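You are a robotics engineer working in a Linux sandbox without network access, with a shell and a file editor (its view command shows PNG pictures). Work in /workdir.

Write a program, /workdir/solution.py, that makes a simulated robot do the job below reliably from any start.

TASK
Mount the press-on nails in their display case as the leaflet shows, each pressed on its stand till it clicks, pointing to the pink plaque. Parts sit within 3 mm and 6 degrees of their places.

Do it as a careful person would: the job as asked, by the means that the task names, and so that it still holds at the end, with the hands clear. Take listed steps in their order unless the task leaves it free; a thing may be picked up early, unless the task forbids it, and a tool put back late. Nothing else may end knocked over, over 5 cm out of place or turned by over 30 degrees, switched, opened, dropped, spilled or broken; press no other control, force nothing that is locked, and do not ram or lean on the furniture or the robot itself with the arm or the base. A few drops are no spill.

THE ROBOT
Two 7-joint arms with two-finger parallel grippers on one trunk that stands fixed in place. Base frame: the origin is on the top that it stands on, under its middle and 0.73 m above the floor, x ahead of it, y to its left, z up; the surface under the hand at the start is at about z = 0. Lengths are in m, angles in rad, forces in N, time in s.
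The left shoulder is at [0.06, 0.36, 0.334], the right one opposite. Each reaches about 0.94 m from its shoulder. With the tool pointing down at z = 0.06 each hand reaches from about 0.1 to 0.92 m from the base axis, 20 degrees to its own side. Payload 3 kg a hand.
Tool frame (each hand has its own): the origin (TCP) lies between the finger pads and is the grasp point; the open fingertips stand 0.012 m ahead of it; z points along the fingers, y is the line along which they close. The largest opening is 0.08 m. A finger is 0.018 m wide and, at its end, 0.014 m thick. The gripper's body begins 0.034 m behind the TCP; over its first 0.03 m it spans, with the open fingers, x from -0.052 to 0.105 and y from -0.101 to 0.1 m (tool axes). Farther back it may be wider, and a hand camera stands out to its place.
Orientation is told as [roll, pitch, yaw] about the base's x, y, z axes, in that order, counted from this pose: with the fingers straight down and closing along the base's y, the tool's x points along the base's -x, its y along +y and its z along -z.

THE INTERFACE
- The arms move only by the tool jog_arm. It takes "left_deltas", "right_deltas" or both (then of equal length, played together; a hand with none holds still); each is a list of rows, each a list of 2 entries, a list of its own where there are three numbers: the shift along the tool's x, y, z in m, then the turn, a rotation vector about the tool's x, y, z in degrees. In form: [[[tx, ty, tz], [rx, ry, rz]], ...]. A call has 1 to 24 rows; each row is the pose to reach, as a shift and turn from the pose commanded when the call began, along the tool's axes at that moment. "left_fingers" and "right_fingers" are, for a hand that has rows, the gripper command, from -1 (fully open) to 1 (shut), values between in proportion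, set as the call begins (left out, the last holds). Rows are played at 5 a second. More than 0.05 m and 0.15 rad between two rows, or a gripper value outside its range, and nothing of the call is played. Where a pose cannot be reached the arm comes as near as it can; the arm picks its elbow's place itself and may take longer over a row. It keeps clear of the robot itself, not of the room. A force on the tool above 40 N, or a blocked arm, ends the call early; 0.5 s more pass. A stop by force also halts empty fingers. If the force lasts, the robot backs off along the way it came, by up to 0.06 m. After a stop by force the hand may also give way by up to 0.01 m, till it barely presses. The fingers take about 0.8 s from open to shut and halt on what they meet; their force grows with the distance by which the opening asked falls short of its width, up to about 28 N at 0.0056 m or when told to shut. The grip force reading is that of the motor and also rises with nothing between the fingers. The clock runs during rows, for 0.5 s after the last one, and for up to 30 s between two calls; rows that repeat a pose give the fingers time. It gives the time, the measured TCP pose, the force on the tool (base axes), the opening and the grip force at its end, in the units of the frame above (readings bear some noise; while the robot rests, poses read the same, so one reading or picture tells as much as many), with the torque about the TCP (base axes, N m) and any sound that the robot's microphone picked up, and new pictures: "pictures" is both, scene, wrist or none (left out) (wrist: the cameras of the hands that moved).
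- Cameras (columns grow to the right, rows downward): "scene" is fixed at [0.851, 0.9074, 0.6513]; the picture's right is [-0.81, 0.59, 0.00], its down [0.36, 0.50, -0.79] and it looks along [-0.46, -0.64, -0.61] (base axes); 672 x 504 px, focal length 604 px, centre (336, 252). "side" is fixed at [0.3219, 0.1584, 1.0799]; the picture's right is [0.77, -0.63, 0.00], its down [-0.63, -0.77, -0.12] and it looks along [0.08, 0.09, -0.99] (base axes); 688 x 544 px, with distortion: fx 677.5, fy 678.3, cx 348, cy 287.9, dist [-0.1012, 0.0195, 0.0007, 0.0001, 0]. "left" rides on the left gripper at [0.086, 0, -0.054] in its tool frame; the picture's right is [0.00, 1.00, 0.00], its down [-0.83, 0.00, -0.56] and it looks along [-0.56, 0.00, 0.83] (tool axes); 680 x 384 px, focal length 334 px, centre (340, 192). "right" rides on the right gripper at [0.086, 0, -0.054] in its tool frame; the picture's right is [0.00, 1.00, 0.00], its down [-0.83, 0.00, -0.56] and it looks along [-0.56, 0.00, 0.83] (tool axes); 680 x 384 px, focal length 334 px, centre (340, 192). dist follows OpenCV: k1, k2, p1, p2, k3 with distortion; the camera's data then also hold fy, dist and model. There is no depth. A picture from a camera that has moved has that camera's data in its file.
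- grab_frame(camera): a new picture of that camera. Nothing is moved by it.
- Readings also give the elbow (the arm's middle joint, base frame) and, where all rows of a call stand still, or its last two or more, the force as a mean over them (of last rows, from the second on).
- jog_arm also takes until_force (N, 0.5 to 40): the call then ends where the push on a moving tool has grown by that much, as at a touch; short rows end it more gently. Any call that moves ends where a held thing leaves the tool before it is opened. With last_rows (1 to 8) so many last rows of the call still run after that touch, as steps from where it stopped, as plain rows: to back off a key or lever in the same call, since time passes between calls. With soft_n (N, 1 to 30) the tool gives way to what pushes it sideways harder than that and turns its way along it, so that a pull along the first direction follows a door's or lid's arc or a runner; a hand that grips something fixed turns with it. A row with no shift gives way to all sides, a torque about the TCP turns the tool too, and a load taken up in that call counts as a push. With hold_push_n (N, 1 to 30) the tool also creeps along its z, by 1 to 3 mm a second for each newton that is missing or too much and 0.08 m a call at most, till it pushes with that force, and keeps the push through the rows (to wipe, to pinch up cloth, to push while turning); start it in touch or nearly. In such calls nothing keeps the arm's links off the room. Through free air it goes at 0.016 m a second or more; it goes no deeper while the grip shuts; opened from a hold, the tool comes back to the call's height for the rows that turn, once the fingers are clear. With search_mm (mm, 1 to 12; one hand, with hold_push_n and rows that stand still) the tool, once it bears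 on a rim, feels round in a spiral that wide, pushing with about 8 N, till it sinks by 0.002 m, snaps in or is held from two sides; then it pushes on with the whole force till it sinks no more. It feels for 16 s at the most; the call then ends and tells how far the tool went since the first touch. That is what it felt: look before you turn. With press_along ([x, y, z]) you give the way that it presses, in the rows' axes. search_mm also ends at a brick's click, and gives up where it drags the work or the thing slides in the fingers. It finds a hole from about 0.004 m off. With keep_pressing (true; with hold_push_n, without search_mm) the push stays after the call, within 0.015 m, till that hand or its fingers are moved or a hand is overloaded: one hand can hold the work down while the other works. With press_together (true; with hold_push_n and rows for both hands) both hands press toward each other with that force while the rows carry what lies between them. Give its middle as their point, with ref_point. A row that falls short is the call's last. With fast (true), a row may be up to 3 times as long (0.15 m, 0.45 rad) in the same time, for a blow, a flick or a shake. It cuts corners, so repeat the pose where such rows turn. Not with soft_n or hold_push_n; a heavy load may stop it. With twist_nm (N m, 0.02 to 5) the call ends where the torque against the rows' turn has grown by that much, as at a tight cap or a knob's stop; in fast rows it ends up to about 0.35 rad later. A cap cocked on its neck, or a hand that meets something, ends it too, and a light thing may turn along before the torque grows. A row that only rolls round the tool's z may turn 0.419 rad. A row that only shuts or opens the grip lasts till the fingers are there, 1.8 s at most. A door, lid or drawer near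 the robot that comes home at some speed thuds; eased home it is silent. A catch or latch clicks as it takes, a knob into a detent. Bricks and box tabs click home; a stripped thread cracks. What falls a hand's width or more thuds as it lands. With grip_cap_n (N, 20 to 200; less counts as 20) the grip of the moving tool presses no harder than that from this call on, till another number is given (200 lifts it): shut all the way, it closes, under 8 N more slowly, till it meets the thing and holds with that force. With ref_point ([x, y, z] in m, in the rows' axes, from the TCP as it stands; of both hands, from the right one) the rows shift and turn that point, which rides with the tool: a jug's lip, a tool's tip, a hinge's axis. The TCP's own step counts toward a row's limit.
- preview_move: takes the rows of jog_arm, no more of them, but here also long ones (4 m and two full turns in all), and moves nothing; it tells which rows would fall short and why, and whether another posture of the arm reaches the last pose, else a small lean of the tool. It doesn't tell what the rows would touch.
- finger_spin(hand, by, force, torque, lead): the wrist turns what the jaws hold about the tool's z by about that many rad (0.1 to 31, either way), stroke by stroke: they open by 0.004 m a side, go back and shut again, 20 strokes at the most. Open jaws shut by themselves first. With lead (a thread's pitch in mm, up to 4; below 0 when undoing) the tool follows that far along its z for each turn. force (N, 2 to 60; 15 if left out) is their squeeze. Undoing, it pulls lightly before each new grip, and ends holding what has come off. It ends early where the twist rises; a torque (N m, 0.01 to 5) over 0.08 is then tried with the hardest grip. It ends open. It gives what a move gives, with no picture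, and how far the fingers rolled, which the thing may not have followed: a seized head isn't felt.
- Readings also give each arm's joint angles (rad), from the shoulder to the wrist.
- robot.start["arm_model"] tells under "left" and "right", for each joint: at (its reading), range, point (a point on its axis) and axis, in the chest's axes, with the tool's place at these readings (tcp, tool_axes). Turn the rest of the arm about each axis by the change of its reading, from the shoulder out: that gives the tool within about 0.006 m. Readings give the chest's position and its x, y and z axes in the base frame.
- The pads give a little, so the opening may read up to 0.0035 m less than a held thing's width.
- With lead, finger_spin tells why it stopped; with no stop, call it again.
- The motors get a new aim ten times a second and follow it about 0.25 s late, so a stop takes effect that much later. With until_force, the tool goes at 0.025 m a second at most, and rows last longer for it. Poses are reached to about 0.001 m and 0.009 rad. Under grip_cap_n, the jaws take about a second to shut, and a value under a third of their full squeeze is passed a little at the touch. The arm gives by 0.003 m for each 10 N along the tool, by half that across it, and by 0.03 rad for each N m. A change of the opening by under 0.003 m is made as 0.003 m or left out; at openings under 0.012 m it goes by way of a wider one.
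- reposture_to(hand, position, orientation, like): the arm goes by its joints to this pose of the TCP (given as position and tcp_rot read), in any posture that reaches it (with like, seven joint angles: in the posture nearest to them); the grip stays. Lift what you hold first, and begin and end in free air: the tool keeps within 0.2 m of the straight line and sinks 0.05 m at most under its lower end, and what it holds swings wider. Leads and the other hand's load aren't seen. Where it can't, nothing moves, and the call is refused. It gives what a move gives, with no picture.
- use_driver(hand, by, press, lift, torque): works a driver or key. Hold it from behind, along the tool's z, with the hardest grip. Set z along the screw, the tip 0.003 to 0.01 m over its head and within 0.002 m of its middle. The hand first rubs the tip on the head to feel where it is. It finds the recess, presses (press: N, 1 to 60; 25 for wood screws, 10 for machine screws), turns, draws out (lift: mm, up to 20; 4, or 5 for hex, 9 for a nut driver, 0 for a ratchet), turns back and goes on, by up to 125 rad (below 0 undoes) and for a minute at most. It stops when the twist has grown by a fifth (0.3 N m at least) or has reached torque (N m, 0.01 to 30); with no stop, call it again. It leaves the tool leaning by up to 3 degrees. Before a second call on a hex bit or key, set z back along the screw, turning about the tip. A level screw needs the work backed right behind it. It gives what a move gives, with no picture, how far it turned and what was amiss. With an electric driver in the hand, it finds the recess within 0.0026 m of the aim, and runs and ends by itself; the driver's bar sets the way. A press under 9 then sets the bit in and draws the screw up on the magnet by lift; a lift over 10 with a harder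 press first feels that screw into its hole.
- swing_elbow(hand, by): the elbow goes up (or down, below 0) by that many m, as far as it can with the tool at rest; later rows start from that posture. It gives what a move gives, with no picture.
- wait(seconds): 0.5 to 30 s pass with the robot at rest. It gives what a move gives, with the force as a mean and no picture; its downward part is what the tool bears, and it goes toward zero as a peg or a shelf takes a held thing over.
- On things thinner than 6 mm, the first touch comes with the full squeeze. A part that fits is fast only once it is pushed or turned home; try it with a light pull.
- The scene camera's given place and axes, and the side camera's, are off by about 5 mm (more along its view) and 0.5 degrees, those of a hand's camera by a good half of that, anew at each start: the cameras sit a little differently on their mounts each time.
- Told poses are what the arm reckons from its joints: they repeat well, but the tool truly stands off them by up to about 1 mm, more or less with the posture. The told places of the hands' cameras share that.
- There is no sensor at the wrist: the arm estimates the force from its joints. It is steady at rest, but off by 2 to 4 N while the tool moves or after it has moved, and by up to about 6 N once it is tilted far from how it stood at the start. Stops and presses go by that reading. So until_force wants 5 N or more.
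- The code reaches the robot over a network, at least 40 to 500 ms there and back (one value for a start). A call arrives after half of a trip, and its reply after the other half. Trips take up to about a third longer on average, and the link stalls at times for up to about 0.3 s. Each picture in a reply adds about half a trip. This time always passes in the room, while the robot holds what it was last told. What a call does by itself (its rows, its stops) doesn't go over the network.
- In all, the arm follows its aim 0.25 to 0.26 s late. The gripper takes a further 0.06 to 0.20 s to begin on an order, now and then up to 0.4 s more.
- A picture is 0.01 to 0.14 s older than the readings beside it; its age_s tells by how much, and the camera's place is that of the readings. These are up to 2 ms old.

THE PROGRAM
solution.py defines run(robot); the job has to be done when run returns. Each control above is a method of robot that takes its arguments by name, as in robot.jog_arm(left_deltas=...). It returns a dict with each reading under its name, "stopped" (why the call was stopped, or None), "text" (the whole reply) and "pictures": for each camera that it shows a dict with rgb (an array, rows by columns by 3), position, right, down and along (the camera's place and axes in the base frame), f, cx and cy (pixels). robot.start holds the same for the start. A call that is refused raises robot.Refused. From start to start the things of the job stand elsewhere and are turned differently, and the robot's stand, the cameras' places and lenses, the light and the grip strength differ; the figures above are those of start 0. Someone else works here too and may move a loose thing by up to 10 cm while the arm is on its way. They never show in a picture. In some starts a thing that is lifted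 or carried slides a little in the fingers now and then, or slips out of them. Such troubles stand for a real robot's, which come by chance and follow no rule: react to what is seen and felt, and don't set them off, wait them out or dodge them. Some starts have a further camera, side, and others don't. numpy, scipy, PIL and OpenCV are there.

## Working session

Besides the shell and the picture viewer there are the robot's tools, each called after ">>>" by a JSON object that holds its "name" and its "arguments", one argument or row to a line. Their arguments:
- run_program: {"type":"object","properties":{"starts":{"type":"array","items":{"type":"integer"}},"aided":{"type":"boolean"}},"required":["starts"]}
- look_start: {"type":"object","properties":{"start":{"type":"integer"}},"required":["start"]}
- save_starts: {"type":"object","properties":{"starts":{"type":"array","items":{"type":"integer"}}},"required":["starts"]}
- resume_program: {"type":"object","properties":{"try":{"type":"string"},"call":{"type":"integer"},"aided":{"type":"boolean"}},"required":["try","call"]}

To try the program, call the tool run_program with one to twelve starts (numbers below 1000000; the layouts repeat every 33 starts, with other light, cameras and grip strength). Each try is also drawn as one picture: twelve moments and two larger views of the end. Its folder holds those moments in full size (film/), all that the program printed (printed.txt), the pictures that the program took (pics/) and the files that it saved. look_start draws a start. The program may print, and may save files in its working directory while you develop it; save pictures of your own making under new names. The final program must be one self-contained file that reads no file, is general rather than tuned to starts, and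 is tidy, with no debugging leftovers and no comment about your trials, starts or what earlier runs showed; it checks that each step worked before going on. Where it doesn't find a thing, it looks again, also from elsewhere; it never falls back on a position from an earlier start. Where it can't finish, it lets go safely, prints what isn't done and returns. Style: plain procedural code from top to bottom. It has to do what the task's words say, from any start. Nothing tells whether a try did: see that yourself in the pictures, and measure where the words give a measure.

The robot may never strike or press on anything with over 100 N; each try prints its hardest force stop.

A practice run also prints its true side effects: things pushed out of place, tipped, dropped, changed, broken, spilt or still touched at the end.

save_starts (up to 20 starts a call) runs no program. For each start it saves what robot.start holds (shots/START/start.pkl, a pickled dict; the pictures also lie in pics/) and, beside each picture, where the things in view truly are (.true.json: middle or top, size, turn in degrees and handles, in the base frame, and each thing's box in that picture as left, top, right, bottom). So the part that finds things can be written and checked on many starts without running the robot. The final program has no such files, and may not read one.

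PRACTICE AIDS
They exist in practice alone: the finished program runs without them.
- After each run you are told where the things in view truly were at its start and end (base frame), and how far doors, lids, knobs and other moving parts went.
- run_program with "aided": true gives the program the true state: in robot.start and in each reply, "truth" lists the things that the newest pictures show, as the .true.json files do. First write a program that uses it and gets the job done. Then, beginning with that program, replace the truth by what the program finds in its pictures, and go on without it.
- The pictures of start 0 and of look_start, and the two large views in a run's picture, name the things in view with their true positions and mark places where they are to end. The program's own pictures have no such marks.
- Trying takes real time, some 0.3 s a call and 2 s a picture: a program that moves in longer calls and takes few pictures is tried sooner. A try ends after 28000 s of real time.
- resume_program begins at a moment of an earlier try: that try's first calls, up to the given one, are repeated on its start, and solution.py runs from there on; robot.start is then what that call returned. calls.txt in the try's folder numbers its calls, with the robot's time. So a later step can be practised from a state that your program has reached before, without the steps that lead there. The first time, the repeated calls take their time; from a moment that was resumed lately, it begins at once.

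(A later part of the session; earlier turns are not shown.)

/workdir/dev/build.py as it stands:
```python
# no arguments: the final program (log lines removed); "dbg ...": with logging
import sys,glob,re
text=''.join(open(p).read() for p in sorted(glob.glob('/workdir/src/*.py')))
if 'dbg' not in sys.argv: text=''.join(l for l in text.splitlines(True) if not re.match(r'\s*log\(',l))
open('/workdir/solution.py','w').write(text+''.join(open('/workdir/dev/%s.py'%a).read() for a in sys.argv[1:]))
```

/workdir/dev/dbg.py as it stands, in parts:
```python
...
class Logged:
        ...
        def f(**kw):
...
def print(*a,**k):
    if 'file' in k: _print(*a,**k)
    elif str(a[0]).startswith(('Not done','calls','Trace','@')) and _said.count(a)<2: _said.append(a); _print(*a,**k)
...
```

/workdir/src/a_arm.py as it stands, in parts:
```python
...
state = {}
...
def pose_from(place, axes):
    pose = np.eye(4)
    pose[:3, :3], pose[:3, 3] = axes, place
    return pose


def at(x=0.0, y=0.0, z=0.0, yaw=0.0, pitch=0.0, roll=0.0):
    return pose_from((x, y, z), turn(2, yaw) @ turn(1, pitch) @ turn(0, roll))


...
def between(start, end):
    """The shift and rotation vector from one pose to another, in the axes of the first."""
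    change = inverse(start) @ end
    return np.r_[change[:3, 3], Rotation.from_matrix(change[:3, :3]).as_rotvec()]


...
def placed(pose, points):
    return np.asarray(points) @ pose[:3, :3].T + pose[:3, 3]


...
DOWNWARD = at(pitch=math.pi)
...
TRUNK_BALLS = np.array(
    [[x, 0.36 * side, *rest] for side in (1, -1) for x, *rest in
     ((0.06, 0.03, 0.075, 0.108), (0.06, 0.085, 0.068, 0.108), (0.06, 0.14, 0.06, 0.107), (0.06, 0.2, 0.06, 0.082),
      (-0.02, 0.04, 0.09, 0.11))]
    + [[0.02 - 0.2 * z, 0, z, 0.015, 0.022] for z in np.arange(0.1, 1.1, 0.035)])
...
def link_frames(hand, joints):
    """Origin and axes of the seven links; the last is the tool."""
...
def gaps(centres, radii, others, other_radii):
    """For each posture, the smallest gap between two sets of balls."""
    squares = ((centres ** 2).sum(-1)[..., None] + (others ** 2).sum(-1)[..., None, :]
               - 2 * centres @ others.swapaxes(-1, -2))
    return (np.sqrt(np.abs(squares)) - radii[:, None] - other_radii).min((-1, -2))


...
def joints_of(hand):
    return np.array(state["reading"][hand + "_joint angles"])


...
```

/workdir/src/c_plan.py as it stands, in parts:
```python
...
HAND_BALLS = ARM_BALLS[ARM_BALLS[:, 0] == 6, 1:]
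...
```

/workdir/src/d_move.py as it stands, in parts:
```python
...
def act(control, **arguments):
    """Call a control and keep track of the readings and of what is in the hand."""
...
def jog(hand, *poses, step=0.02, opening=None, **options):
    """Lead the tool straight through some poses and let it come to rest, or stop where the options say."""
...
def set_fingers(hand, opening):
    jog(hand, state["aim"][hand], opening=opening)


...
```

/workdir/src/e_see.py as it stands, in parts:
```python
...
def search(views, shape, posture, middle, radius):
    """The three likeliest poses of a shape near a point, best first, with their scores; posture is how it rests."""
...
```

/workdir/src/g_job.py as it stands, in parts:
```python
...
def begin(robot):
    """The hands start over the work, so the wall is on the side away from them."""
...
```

```bash
cd /workdir; for r in 070_start742 052_start511; do n=$(grep -n "^# plan stand 4" runs/$r/log.txt | head -1 | cut -d: -f1); sed -n "$n,$((n+22))p" runs/$r/log.txt | grep -v -E "^# (fits|guesses)" | sed -E "s/'position': \[[^]]*\], //; s/'(left|right)_deltas': \([^)]*\)//; s/ F \[[^]]*\]//" | cut -c1-330; echo; done
```

```text
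# plan stand 4 left cost 15.1 lean 1.10
131 reposture_to l {'like': [1.028, 0.607, 0.014, 1.729, 0.124, 0.806, -0.492]} -> 259.6 [0.3891, -0.2241, 0.1333] [-0.091, -0.042, -1.44] w 0.019 [1.011, 0.607, 0.033, 1.73, 0.112, 0.805, -0.482] []
132 reposture_to {'like': [1.145, 0.87, 0.03, 1.462, 1.111, 1.336, 0.832]} REFUSED it found no way there; nothing moved
133 reposture_to l {'like': [1.078, 0.739, 0.031, 1.596, 0.611, 1.07, 0.175]} -> 261.8 [0.2811, -0.2641, 0.1037] [-0.412, 0.41, -0.637] w 0.019 [1.096, 0.737, 0.009, 1.597, 0.628, 1.073, 0.173] []
134 reposture_to {'like': [1.145, 0.87, 0.03, 1.462, 1.111, 1.336, 0.832]} REFUSED it found no way there; nothing moved
135 reposture_to l {'like': [1.12, 0.804, 0.019, 1.529, 0.869, 1.204, 0.502]} -> 263.5 [0.2244, -0.2922, 0.1073] [-0.368, 0.766, -0.287] w 0.019 [1.133, 0.805, 0.003, 1.527, 0.88, 1.213, 0.499] []
136 reposture_to {'like': [1.145, 0.87, 0.03, 1.462, 1.111, 1.336, 0.832]} REFUSED it found no way there; nothing moved
137 jog_arm l {} -> 265.8 [0.1723, -0.3227, 0.1232] [-0.002, 1.102, 0.258] w 0.019 [1.1, 0.873, 0.093, 1.463, 1.07, 1.311, 0.843] []
138 jog_arm l {, 'left_fingers': 0.15} -> 267.2 [0.1722, -0.3227, 0.1231] [-0.004, 1.102, 0.257] w 0.0338 [1.1, 0.873, 0.093, 1.463, 1.07, 1.311, 0.841] []
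139 picture 41 left
# confirm stand 4 agreement 0.80 moved [-0.3 -1.2 -0.0 mm 0.0 -0.0 0.0 deg] | err -0.1 -0.7 1.1 yaw 0 tilt 0 true tilt 0
140 jog_arm l {, 'until_force': 12} -> 270.9 [0.1726, -0.3238, 0.068] [-0.004, 1.102, 0.257] w 0.0338 [1.096, 0.991, 0.103, 1.396, 1.066, 1.279, 0.798] []
141 picture 42 left
# confirm stand 4 agreement 0.74 moved [0.0 -0.0 0.0 mm 0.0 -0.0 0.0 deg] | err -0.0 -0.7 1.2 yaw 0 tilt 0 true tilt 0
142 jog_arm l {, 'until_force': 12} -> 274.0 [0.1727, -0.3234, 0.0329] [-0.004, 1.102, 0.257] w 0.0338 [1.093, 1.072, 0.11, 1.346, 1.061, 1.264, 0.775] []
# before grip [0.2 -0.3 0.3 mm 0.0 -0.1 -0.1 deg]
143 jog_arm l {, 'left_fingers': 1.0} -> 275.6 [0.1727, -0.3234, 0.033] [-0.004, 1.102, 0.257] w 0.0106 [1.093, 1.072, 0.11, 1.346, 1.061, 1.264, 0.775] []
# after grip [0.1 -0.3 0.4 mm 0.0 -0.1 -0.1 deg] 0.0106 asked 0 holds
144 jog_arm l {} -> 277.4 [0.1726, -0.3242, 0.0444] [-0.004, 1.102, 0.257] w 0.0106 [1.114, 1.045, 0.08, 1.358, 1.086, 1.281, 0.778] []
145 jog_arm l {} -> 279.2 [0.1725, -0.3239, 0.1227] [-0.004, 1.102, 0.257] w 0.0106 [1.098, 0.876, 0.094, 1.457, 1.068, 1.311, 0.845] []
# carry cost 0.7

# plan stand 4 left cost 14.4 lean 1.10
135 reposture_to l {'like': [1.005, 0.62, 0.026, 1.705, 0.072, 0.816, -0.752]} -> 240.6 [0.4015, -0.2228, 0.1333] [-0.056, -0.04, -1.723] w 0.0187 [0.974, 0.625, 0.063, 1.698, 0.042, 0.826, -0.73] []
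136 reposture_to {'like': [1.155, 0.871, 0.02, 1.46, 1.119, 1.338, 0.832]} REFUSED it found no way there; nothing moved
137 reposture_to l {'like': [1.064, 0.748, 0.042, 1.579, 0.58, 1.082, 0.051]} -> 242.5 [0.2859, -0.2632, 0.1023] [-0.442, 0.354, -0.773] w 0.0187 [1.082, 0.745, 0.023, 1.581, 0.59, 1.08, 0.052] []
138 reposture_to {'like': [1.155, 0.871, 0.02, 1.46, 1.119, 1.338, 0.832]} REFUSED it found no way there; nothing moved
139 reposture_to l {'like': [1.118, 0.808, 0.022, 1.52, 0.854, 1.209, 0.442]} -> 243.9 [0.2257, -0.2924, 0.1056] [-0.415, 0.735, -0.372] w 0.0187 [1.134, 0.81, 0.002, 1.517, 0.867, 1.216, 0.438] []
140 reposture_to {'like': [1.155, 0.871, 0.02, 1.46, 1.119, 1.338, 0.832]} REFUSED it found no way there; nothing moved
141 jog_arm l {} -> 246.0 [0.1733, -0.3222, 0.1222] [-0.022, 1.091, 0.23] w 0.0187 [1.105, 0.871, 0.086, 1.463, 1.063, 1.309, 0.833] []
142 jog_arm l {, 'left_fingers': 0.15} -> 247.2 [0.1729, -0.3229, 0.1223] [-0.024, 1.091, 0.229] w 0.0337 [1.105, 0.874, 0.086, 1.459, 1.063, 1.309, 0.833] []
143 picture 40 left
# confirm stand 4 agreement 0.84 moved [1.9 -0.3 0.0 mm 0.0 -0.0 0.0 deg] | err 0.0 -0.4 1.2 yaw 0 tilt 0 true tilt 0
144 jog_arm l {, 'until_force': 12} -> 250.4 [0.1752, -0.3227, 0.0668] [-0.024, 1.091, 0.229] w 0.0337 [1.098, 0.991, 0.096, 1.393, 1.058, 1.281, 0.789] []
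145 picture 41 left
# confirm stand 4 agreement 0.77 moved [-0.0 0.1 0.0 mm 0.0 -0.0 -0.0 deg] | err -0.1 -0.3 1.2 yaw 0 tilt 0 true tilt 0
146 jog_arm l {, 'until_force': 12} -> 252.9 [0.1763, -0.323, 0.0325] [-0.024, 1.091, 0.23] w 0.0337 [1.094, 1.072, 0.103, 1.34, 1.052, 1.265, 0.768] []
# TROUBLE stand in hole 5 the left hand fell short: out of reach
147 jog_arm l {} -> 254.7 [0.175, -0.3217, 0.1194] [-0.024, 1.089, 0.23] w 0.0337 [1.101, 0.878, 0.086, 1.459, 1.061, 1.309, 0.829] []
# make way stand 4 15.9 -> 15.5 stand 4
# plan stand 4 left cost 13.6 lean 1.10
148 reposture_to {'like': [1.461, 0.787, -0.334, 1.667, 1.53, 1.287, 0.782]} REFUSED it found no way there; nothing moved
149 reposture_to {'like': [1.281, 0.833, -0.124, 1.563, 1.295, 1.298, 0.805]} REFUSED it found no way there; nothing moved
```

```bash
cd /workdir; cat > dev/exp_show.py <<'E'
def _run(robot):
    begin(robot); state['near']='right'; h='left'
    def pv(tag,*poses):
        aim=state['aim'][h]; rows=[between(aim,p) for p in poses]
        r=robot.r.preview_move(left_deltas=[[d[:3].tolist(),np.degrees(d[3:]).tolist()] for d in rows])
        print('@',tag,r['text'][:200].replace('\n',' | '))
    def rep(q,h='left'):
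        tool=pose_from(*link_frames(h,np.array(q))[6])
        try:
            act("reposture_to", hand=h, position=tool[:3, 3].tolist(), like=list(q),orientation=Rotation.from_matrix((tool @ DOWNWARD)[:3, :3]).as_euler("xyz").tolist()); state['aim'][h]=tool; print('@ rep ok',joints_of(h))
        except robot.Refused as e: print('@ refused',q)
    def probe(tag):
        for z in (0.12,0.07,0.033):
            for yaw in (0.257,):
                T=lambda r: at(0.06+r*math.cos(0.32),-0.36+r*math.sin(0.32),z,yaw,1.1)@DOWNWARD
                pv('%s z%.3f'%(tag,z),T(0.16),T(0.09))
    jog(h,at(0.04,0.012)@state['aim'][h]); print('@',joints_of(h))
    probe('as is')
    rep([1.12, 0.804, 0.019, 1.529, 0.869, 1.204, 0.502])
    probe('other elbow')
    rep([-0.3, -0.1, 0, 1.2, 0, 0.95, -0.8],'right')
    probe('right turned')
E
python3 dev/build.py dbg exp_show
```

```text
(no output)
```

>>> {"name": "resume_program", "arguments": {
  "try": "077_start841",
  "call": 127
}}

```text
start 841: the program ran to its end; ended at 249 s after 2 calls; force stops 0; side effects: none; picture: runs/079_start841/film.png
truly, at the start (base frame, m): nail display base middle [0.363, -0.196, 0.011], turned -127.0 degrees; nail stand middle [0.22, -0.172, 0.023], turned -147.0 degrees; nail stand middle [0.311, -0.107, 0.023], turned -79.0 degrees; nail stand middle [0.123, -0.06, 0.023], turned 92.0 degrees; nail stand middle [0.169, -0.324, 0.023], turned 39.0 degrees; nail stand middle [0.092, -0.114, 0.023], turned -102.0 degrees; clear cover middle [0.588, -0.258, 0.034], turned -41.0 degrees; red nail tip middle [0.475, -0.438, 0.03], turned -59.0 degrees; blue nail tip middle [0.429, -0.537, 0.03], turned -59.0 degrees; white nail tip middle [0.391, -0.467, 0.03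], turned 121.0 degrees; purple nail tip middle [0.5, -0.474, 0.03], turned 121.0 degrees; green nail tip middle [0.409, -0.503, 0.031], turned -59.0 degrees; leaflet middle [0.618, 0.033, 0.133], turned -54.0 degrees; nail drying block middle [0.453, -0.476, 0.016], turned -59.0 degrees
truly, at the end (base frame, m): nail display base middle [0.363, -0.196, 0.011], turned -127.0 degrees; nail stand middle [0.386, -0.165, 0.037], turned 176.0 degrees; nail stand middle [0.409, -0.135, 0.037], turned -89.0 degrees; nail stand middle [0.363, -0.196, 0.037], turned -65.0 degrees; nail stand middle [0.169, -0.324, 0.023], turned 39.0 degrees; nail stand middle [0.34, -0.227, 0.037], turned -19.0 degrees; clear cover middle [0.588, -0.258, 0.034], turned -41.0 degrees; red nail tip middle [0.475, -0.438, 0.03], turned -59.0 degrees; blue nail tip middle [0.429, -0.537, 0.03], turned -59.0 degrees; white nail tip middle [0.391, -0.467, 0.03], turned 121.0 degrees; purple nail tip middle [0.5, -0.474, 0.03], turned 121.0 degrees; green nail tip middle [0.409, -0.503, 0.031], turned -59.0 degrees; nail drying block middle [0.453, -0.476, 0.016], turned -59.0 degrees
@ [ 1.25   0.901 -0.204  1.415  1.204  1.48   0.768]
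calls 1 pics 0 real 1 cpu 0
```

```bash
cd /workdir; tail -8 runs/079_start841/log.txt | cut -c1-200; sed -i "s/print('@',/_print(/g; s/print('@ /_print('/g" dev/exp_show.py; python3 dev/build.py dbg exp_show
```

```text
  File "solution.py", line 2263, in pv
    print('@',tag,r['text'][:200].replace('\n',' | '))
    ~~~~~^^^^^^^^^^^^^^^^^^^^^^^^^^^^^^^^^^^^^^^^^^^^^
  File "solution.py", line 2252, in print
    elif str(a[0]).startswith(('Not done','calls','Trace','@')) and _said.count(a)<2: _said.append(a); _print(*a,**k)
                                                                    ~~~~~~~~~~~^^^
ValueError: The truth value of an array with more than one element is ambiguous. Use a.any() or a.all()
```

>>> {"name": "resume_program", "arguments": {
  "try": "077_start841",
  "call": 127
}}

```text
start 841: the program ran to its end; ended at 255 s after 12 calls; force stops 0; side effects: none; picture: runs/080_start841/film.png
truly, at the start (base frame, m): nail display base middle [0.363, -0.196, 0.011], turned -127.0 degrees; nail stand middle [0.22, -0.172, 0.023], turned -147.0 degrees; nail stand middle [0.311, -0.107, 0.023], turned -79.0 degrees; nail stand middle [0.123, -0.06, 0.023], turned 92.0 degrees; nail stand middle [0.169, -0.324, 0.023], turned 39.0 degrees; nail stand middle [0.092, -0.114, 0.023], turned -102.0 degrees; clear cover middle [0.588, -0.258, 0.034], turned -41.0 degrees; red nail tip middle [0.475, -0.438, 0.03], turned -59.0 degrees; blue nail tip middle [0.429, -0.537, 0.03], turned -59.0 degrees; white nail tip middle [0.391, -0.467, 0.03], turned 121.0 degrees; purple nail tip middle [0.5, -0.474, 0.03], turned 121.0 degrees; green nail tip middle [0.409, -0.503, 0.031], turned -59.0 degrees; leaflet middle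 [0.618, 0.033, 0.133], turned -54.0 degrees; nail drying block middle [0.453, -0.476, 0.016], turned -59.0 degrees
truly, at the end (base frame, m): nail display base middle [0.363, -0.196, 0.011], turned -127.0 degrees; nail stand middle [0.386, -0.165, 0.037], turned 176.0 degrees; nail stand middle [0.409, -0.135, 0.037], turned -89.0 degrees; nail stand middle [0.363, -0.196, 0.037], turned -65.0 degrees; nail stand middle [0.169, -0.324, 0.023], turned 39.0 degrees; nail stand middle [0.34, -0.227, 0.037], turned -19.0 degrees; clear cover middle [0.588, -0.258, 0.034], turned -41.0 degrees; red nail tip middle [0.475, -0.438, 0.03], turned -59.0 degrees; blue nail tip middle [0.429, -0.537, 0.03], turned -59.0 degrees; white nail tip middle [0.391, -0.467, 0.03], turned 121.0 degrees; purple nail tip middle [0.5, -0.474, 0.03], turned 121.0 degrees; green nail tip middle [0.409, -0.503, 0.031], turned -59.0 degrees; nail drying block middle [0.453, -0.476, 0.016], turned -59.0 degrees
[ 1.25   0.901 -0.204  1.415  1.204  1.48   0.768]
as is z0.120 left hand would fall short: row 2 (row 2: the arm would meet the robot's body; short by 0.029 m and 0.0 rad; no clear posture reaches the last pose from here)
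as is z0.070 left hand would fall short: row 2 (row 2: the arm would meet the robot's body; short by 0.029 m and 0.0 rad; no clear posture reaches the last pose from here)
as is z0.033 left hand would fall short: row 2 (row 2: the arm would meet the robot's body; short by 0.029 m and 0.0 rad; no clear posture reaches the last pose from here)
rep ok [1.134 0.805 0.002 1.529 0.883 1.21  0.496]
other elbow z0.120 left hand would fall short: row 2 (row 2: the arm would meet the robot's body; short by 0.029 m and 0.0 rad; no clear posture reaches the last pose from here)
other elbow z0.070 left hand would fall short: row 2 (row 2: the arm would meet the robot's body; short by 0.029 m and 0.0 rad; no clear posture reaches the last pose from here)
other elbow z0.033 left hand would fall short: row 2 (row 2: the arm would meet the robot's body; short by 0.029 m and 0.0 rad; no clear posture reaches the last pose from here)
rep ok [-0.374 -0.098  0.065  1.194  0.017  0.958 -0.81 ]
right turned z0.120 left hand would fall short: row 2 (row 2: the arm would meet the robot's body; short by 0.029 m and 0.0 rad; no clear posture reaches the last pose from here)
right turned z0.070 left hand would fall short: row 2 (row 2: the arm would meet the robot's body; short by 0.029 m and 0.0 rad; no clear posture reaches the last pose from here)
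right turned z0.033 left hand would fall short: row 2 (row 2: the arm would meet the robot's body; short by 0.029 m and 0.0 rad; no clear posture reaches the last pose from here)
calls 3 pics 0 real 6 cpu 0
```

```bash
cd /workdir; cat > dev/exp_show.py <<'E'
import re
def _run(robot):
    begin(robot); state['near']='right'; h='left'
    def limit(az,z,yaw,lean):
        T=lambda r: at(0.06+r*math.cos(az),-0.36+r*math.sin(az),z,az+yaw,lean)@DOWNWARD
        aim=state['aim'][h]; rows=[between(aim,p) for p in (T(0.2),T(0.08))]
        t=robot.r.preview_move(left_deltas=[[d[:3].tolist(),np.degrees(d[3:]).tolist()] for d in rows])['text']
        m=re.search(r"row 2: ([^;]*); short by ([0-9.]+)",t)
        if not m or 'row 1' in t or 'body' not in m.group(1): return '   --    '
        r=0.08+float(m.group(2))
        g=gaps(placed(T(r),HAND_BALLS[:,:3])[None],HAND_BALLS[:,3],TRUNK_BALLS[:,:3],TRUNK_BALLS[:,4])[0]
        return '%3.0f(%4.0f)'%(1000*r,1000*g)
    jog(h,at(0.04,0.012)@state['aim'][h])
    for op in (0.034,0.0,0.08):
        set_fingers(h,op)
        for az in (0,0.32,0.7,1.1) if op==0.034 else (0.32,):
            for yaw in (0,-0.25,0.25) if az==0.32 else (0,):
                _print(op,az,yaw,' '.join(limit(az,0.04 if l<1.15 else 0.1,yaw,l) for l in (0.5,0.75,0.9,1.0,1.1,1.25,1.4)))
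E
python3 dev/build.py dbg exp_show
```

```text
(no output)
```

>>> {"name": "resume_program", "arguments": {
  "try": "077_start841",
  "call": 127
}}

```text
start 841: the program ran to its end; ended at 265 s after 88 calls; force stops 0; side effects: none; picture: runs/081_start841/film.png
truly, at the start (base frame, m): nail display base middle [0.363, -0.196, 0.011], turned -127.0 degrees; nail stand middle [0.22, -0.172, 0.023], turned -147.0 degrees; nail stand middle [0.311, -0.107, 0.023], turned -79.0 degrees; nail stand middle [0.123, -0.06, 0.023], turned 92.0 degrees; nail stand middle [0.169, -0.324, 0.023], turned 39.0 degrees; nail stand middle [0.092, -0.114, 0.023], turned -102.0 degrees; clear cover middle [0.588, -0.258, 0.034], turned -41.0 degrees; red nail tip middle [0.475, -0.438, 0.03], turned -59.0 degrees; blue nail tip middle [0.429, -0.537, 0.03], turned -59.0 degrees; white nail tip middle [0.391, -0.467, 0.03], turned 121.0 degrees; purple nail tip middle [0.5, -0.474, 0.03], turned 121.0 degrees; green nail tip middle [0.409, -0.503, 0.031], turned -59.0 degrees; leaflet middle [0.618, 0.033, 0.133], turned -54.0 degrees; nail drying block middle [0.453, -0.476, 0.016], turned -59.0 degrees
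truly, at the end (base frame, m): nail display base middle [0.363, -0.196, 0.011], turned -127.0 degrees; nail stand middle [0.386, -0.165, 0.037], turned 176.0 degrees; nail stand middle [0.409, -0.135, 0.037], turned -89.0 degrees; nail stand middle [0.363, -0.196, 0.037], turned -65.0 degrees; nail stand middle [0.169, -0.324, 0.023], turned 39.0 degrees; nail stand middle [0.34, -0.227, 0.037], turned -19.0 degrees; clear cover middle [0.588, -0.258, 0.034], turned -41.0 degrees; red nail tip middle [0.475, -0.438, 0.03], turned -59.0 degrees; blue nail tip middle [0.429, -0.537, 0.03], turned -59.0 degrees; white nail tip middle [0.391, -0.467, 0.03], turned 121.0 degrees; purple nail tip middle [0.5, -0.474, 0.03], turned 121.0 degrees; green nail tip middle [0.409, -0.503, 0.031], turned -59.0 degrees; nail drying block middle [0.453, -0.476, 0.016], turned -59.0 degrees
0.034 0 0 170(  -5) 140(  -9)    --        --        --        --        --    
0.034 0.32 0 169(  -6) 141(  -8) 126(  -7) 119(  -4) 119(   7) 119(  35) 117(  44)
0.034 0.32 -0.25 170(  -3) 142(  -7) 127(  -6) 122(  -1) 122(  10) 121(  36) 121(  44)
0.034 0.32 0.25 167(  -6) 142(  -7) 127(  -6) 124(   1) 124(  12) 124(  39) 122(  45)
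0.034 0.7 0 168(  -7) 142(  -7) 126(  -7) 120(  -3) 119(   7) 119(  35) 118(  45)
0.034 1.1 0 168(  -7) 143(  -6) 126(  -7) 120(  -3) 119(   7) 119(  35) 118(  45)
0.0 0.32 0 169(  -6) 141(  -8) 126(  -7) 120(  -3) 120(   8) 119(  35) 119(  46)
0.0 0.32 -0.25 170(  -3) 142(  -7) 127(  -6) 121(  -2) 121(   9) 121(  36) 120(  43)
0.0 0.32 0.25 167(  -6) 142(  -7) 127(  -6) 122(  -1) 122(  10) 121(  36) 121(  44)
0.08 0.32 0 169(  -6) 141(  -8) 126(  -7) 115(  -8) 112(   0) 112(  28) 111(  38)
0.08 0.32 -0.25 170(  -3) 142(  -7) 127(  -6) 121(  -2) 121(   9) 120(  35) 119(  42)
0.08 0.32 0.25 167(  -6) 142(  -7) 127(  -6) 124(   1) 124(  12) 124(  39) 122(  45)
calls 4 pics 0 real 25 cpu 0
```

```bash
cd /workdir; cat src/b_things.py; sed -n 330,408p src/c_plan.py
```

```text
# ---------------------------------------------------------------- the things

NAILS = ("red", "blue", "white", "purple", "green")  # as in the leaflet, from the left behind the plaque
STANDS = tuple(f"stand {number}" for number in range(5))
TABLE_EDGE, WALL = -0.29, 0.56
PITCH = 0.038
PLINTH = 0.014
ON_RIB = 0.0302
ON_STAND = 0.058
END_OPENING, END_GRIP = 0.042, 0.0256  # the openings to ask before and for a grip on a nail's ends
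LYING = at(z=0.0107, pitch=1.8)  # a stand on its side
TOPPLED = [at(0, 0.034, 0.027, roll=math.pi / 2), at(z=0.068, roll=math.pi)]  # the cover on its side and on its top


def box(length, width, bottom, top, y=0.0):
    """Points along the long edges of a box."""
    return np.array([[x, y + side * width / 2, z] for x in np.linspace(-length / 2, length / 2, 9)
                     for side in (-1, 1) for z in (bottom, top)])


def rings(*profile, x=0.0):
    """Points on circles round an upright axis, each given by radius and height."""
    return np.array([[x + radius * math.cos(angle), radius * math.sin(angle), z] for radius, z in profile
                     for angle in np.arange(0, 2 * math.pi, math.pi / 12)])


def part(tint, points, wall=0.0):
    """A convex piece of a shape. A flat one tops a wall this high, or is the mouth of a hole if below 0."""
    return tint, points, wall


def shell(tint, width, stations=slice(None)):
    """The two halves of a nail, which arches over its x and points along its -y."""
    outline = ((0.0148, 0.42), (0.0125, 0.75), (0.009, 0.95), (0.003, 1), (-0.003, 0.94), (-0.0075, 0.77),
               (-0.011, 0.56), (-0.015, 0.17))
    half = np.array([[out * width / 2, y, top - 0.0064 * out ** 1.6 - 4.8 * y ** 2]
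                     for y, share in outline[stations] for out in np.linspace(0, share, 4) for top in (0.003, 0.0039)])
    return [part(tint, half), part(tint, half * (-1, 1, 1))]


def finger_pads(width):
    corners = ((0.0091, -0.0054), (0.0089, 0.0092), (0.0057, 0.012))
    pad = np.array([[way * x, width / 2 + y, z] for x, z in corners
                    for way, back in ((1, 0.0093), (-1, 0.0081)) for y in (0.0002, back)])
    return [part("dark", pad), part("dark", pad * (1, -1, 1))]


# Each shape lists its parts from the bottom up.
SHAPES = {
    "leaflet": [part("pale", box(0.42, 0.193, 0, 0)),
                part("pale", np.vstack([box(0.42, 0.193, 0, 0), box(0.42, 0.04, 0.265, 0.265, 0.0765)]))],
    "base": [part("dark", box(0.2255, 0.0695, PLINTH, PLINTH), PLINTH),
             part("plaque", box(0.101, 0.007, PLINTH, PLINTH, -0.0307), PLINTH),
             part("white", box(0.2032, 0.0472, 0.021, 0.021), 0.007)]
    + [part("dark", rings((0.0112, 0.021), x=index * PITCH), -0.007) for index in range(-2, 3)],
    "rack": [part("wood", box(0.124, 0.16, 0.01, 0.01), 0.003)],
    "cover": [part("cover", box(0.21, 0.054, 0, 0.068))],
    "stand": [part("gold", rings((0.011, 0.0011), (0.011, 0.0075))),
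              part("gold", rings((0.006, 0.0075), (0.006, 0.0295), (0.0025, 0.033))),
              part("gold", rings((0.0024, 0.033), (0.0024, 0.043))),
              part("white", rings((0.0026, 0.043), (0.0026, 0.0444), (0.0012, 0.047)))],
    "red": shell("red", 0.0177),
    "blue": shell("blue", 0.0149),
    "white": shell("snow", 0.0161),
    "purple": shell("purple", 0.0149, slice(6)) + shell("snow", 0.0149, slice(5, None)),
    "green": shell("green", 0.0137)}
RIB = box(0.0054, 0.0315, -0.02, 0.002)
RIB_ROOM = box(0.009, 0.035, -0.02, 0.002)
RIBS = [at(x, side * y, ON_RIB) for side in (1, -1)  # where a rib may stand on the rack, whichever way round that is
        for x, y in ((-0.04, 0.05), (0, 0.05), (0.04, 0.05), (-0.022, 0.04), (0.022, 0.04))]
COVER_RIM = ([part("rim", box(0.2102, 0.003, 0, 0.0027, side * 0.0257)) for side in (1, -1)]
             + [part("rim", box(0.003, 0.0544, 0, 0.0027) + (side * 0.1036, 0, 0)) for side in (1, -1)])


def shape_of(name):
    return SHAPES[name.split()[0]]


def points_of(name):
    return np.vstack([points for _, points, _ in shape_of(name)])


def is_upright(pose):
    return pose[2, 2] > 0.9


def is_on_side(pose):
    return abs(pose[2, 1]) > 0.9


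def grounded(name, pose):
    """A thing in the posture that it has in this pose, at the origin and touching the table."""
    return pose_from((0, 0, -(points_of(name) @ pose[2, :3]).min()), pose[:3, :3])


def seat(index):
    """Where a stand belongs, in the base's axes."""
    return at((index - 2) * PITCH, 0, PLINTH)


MAST_FOOT = rings((0.042, 0), (0.042, 0.09))
MAST_PLATE = box(0.184, 0.052, 0.09, 0.104) - (0.018, 0, 0)


def room_point(along, inward, height=0.0):
    """A point given along the wall and toward it."""
    return along * state["along"] + inward * state["inward"] + (0, 0, height)


def bounds(points, yaw=0.0, lean=0.0):
    """Six planes that bound some points and all below them; the one in front may lean back."""
    normals = np.array([[1, 0, 0], [-1, 0, 0], [0, 1, 0], [0, -1, 0], [0, 0, 1], [0, -math.cos(lean), math.sin(lean)]])
    normals = normals @ turn(2, yaw).T
    return np.c_[normals, (points @ normals.T).max(0)]


def free_ribs():
    """The ribs that the nails have left, in the rack's axes."""
    known = {**state["last seen"], **state["things"]}
    return [rib for nail, rib in state["ribs"].items() if not is_on_rib(known[nail])]


def solids(things):
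    """Everything that an arm has to keep clear of; the first two are the mast's, whose plate overhangs the table."""
    wall = pose_from(room_point(0.3, WALL), np.c_[state["along"], state["inward"], (0, 0, 1)])
    blocks = [box(3, 1, 0, 2, 0.5), box(3, 0.22, 0, 0.13)]
    if "leaflet" not in things:
        blocks += [box(0.8, 0.55, 0, 0.27) + (0.15, 0, 0), box(3, 3, 0, 0.085)]
    shelf = np.array([[*-state["inward"], 0.13 - WALL]] * 3 + [[0, 0, -1, -0.71]] * 3)
    found = [bounds(MAST_FOOT), bounds(MAST_PLATE), shelf]
    found += [bounds(placed(wall, block), yaw_of(wall)) for block in blocks]
    for name, pose in things.items():
        points, yaw = points_of(name), yaw_of(pose)
        if name in STANDS and is_upright(pose):
            points, yaw = points[np.linalg.norm(points[:, :2], axis=1) < 0.007], yaw_of(things.get("base", pose))
        if name == "base":
            found.append(bounds(placed(pose, points[points[:, 2] > PLINTH]), yaw))
            points = points[points[:, 2] <= PLINTH]
        if name == "rack":
            found += [bounds(placed(pose @ rib, RIB_ROOM), yaw) for rib in state["ribs"].values()]
        found.append(bounds(placed(pose, points), yaw, 0.52 if name == "leaflet" else 0.0))
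    return np.array(found)


def without(things, *names):
    return {name: pose for name, pose in things.items() if name not in names}


def distance_to(planes, points):
    """How far each point is from the nearest of these solids."""
    sides = planes.swapaxes(0, 1)
    over = sides[..., :3] @ points.reshape(-1, 3).T - sides[..., 3:]
    return over.max(0).min(0).reshape(points.shape[:-1])


def floor_under(point, planes):
    """The height of what lies below a point."""
    heights = np.arange(0, point[2], 0.0005)
    return heights[distance_to(planes[2:], np.outer(heights, (0, 0, 1)) + point * (1, 1, 0)) <= 0].max(initial=0)


def place_of(name):
    """Where a nail or the cover belongs, in the base's axes."""
    return at(z=PLINTH) if name == "cover" else seat(NAILS.index(name)) @ at(0, -0.0018, ON_STAND - PLINTH)
        options += [(cost[steps], start, at(*path[steps])) for steps in (4, 7, 10, 13)
                    if lack[steps] < lack[0] - 0.005 and clearance(swept[[0, steps]], planes) > 0.004
                    and clearance(swept[:steps], planes[2:]) > 0.004]
    for extra, start, pull in sorted(options, key=lambda option: option[0])[::len(options) // 150 + 1]:
        plan = plan_transfer("cover", alike("cover", start), things, best["cost"] - extra)
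        if plan["cost"] < np.inf:
            plan["cost"] += extra + reach(plan["hand"], pull @ plan["goal"] @ plan["hold"], planes, 0.056)[0]
            best = min(best, dict(plan, pull=pull), key=lambda option: option["cost"])
    return best


def ways_out(name):
    """The roomiest of the poses to which a lying nail can be dragged."""
    pose, shifts = state["things"][name], rings((0.07, 0))
    paths = pose[:3, 3] + (0, 0, 0.004) + np.linspace(0.2 * shifts, shifts, 12)
    gap = distance_to(solids(without(state["things"], name)), paths).min(0)
    lack = crowding(name, paths[-1] * (1, 1, 0), 0.09) + 10 * np.maximum(0.012 - gap, 0)
    return [at(*shift) @ pose for shift in shifts[lack < lack.min() + 0.025]]


def free_spots(name, room):
    """Places on the table this far from everything else: near the thing, near the base and between the arms."""
    things, found = state["things"], []
    spots = np.array([room_point(along, inward, 0.005) for along in np.arange(0.05, 0.85, 0.04)
                      for inward in np.arange(TABLE_EDGE + 0.14, 0.32, 0.04)])
    lack = crowding(name, spots, room)
    for middle in (things[name][:3, 3], things.get("base", things[name])[:3, 3], (0.4, 0, 0), (0.4, 0, 0)):
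        spot = spots[(10 * lack + np.linalg.norm(spots - middle, axis=1)).argmin()]
        found.append(at(*spot[:2]))
        lack[np.linalg.norm(spots - spot, axis=1) < 0.09] = np.inf
    return found


def riders(name):
    """The nails that go with a thing when it is slid."""
    things = state["things"]
    return [nail for nail in NAILS if name == "rack" and nail in things and is_on_rib(things[nail])]


def moved_to(name, pose):
    """The things as they would be with one of them elsewhere."""
    things = state["things"]
    return {**things, **{other: pose @ inverse(things[name]) @ things[other] for other in [name] + riders(name)}}


def is_on_rib(pose):
    return abs(pose[2, 3] - ON_RIB) < 0.004


def is_perched(pose):
    """Whether a nail rests on a rib or on a stand."""
    return is_on_rib(pose) or abs(pose[2, 3] - ON_STAND) < 0.005


def is_covered():
    """Whether the cover is on the base or over it."""
    things = state["things"]
    return "cover" in things and "base" in things and apart(things["cover"], things["base"]) < 0.04


def has_fallen(name):
    """Whether a stand or a nail has left its first place and lies about."""
    return name in state["last seen"] and (name in STANDS or name in NAILS and not is_perched(state["things"][name]))


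def small_shifts(name, distance=0.04):
    """Poses to which the base or the rack can be slid while staying this close to where it was found."""
    home, things = state["home"][name], state["things"]
    others = solids(without(things, name, *riders("rack")))
    rim = points_of(name) * (1, 1, 0) + (0, 0, 0.005)
    poses = [at(distance * math.cos(way), distance * math.sin(way)) @ home @ at(yaw=yaw)
             for yaw in (0, 0.22, -0.22, 0.42, -0.42) for way in np.arange(0, 6.2, math.pi / 4)]
    poses += [home @ at(yaw=yaw) for yaw in (0.42, -0.42)]
    needed = min(0.008, clearance(placed(things[name], rim), others) - 0.001)

    def gap(pose, share):
        return clearance(placed(things[name] @ nudge(share * between(things[name], pose)), rim), others)

    return [pose for pose in poses if all(gap(pose, share) > needed for share in (0.35, 0.7, 1))]
```

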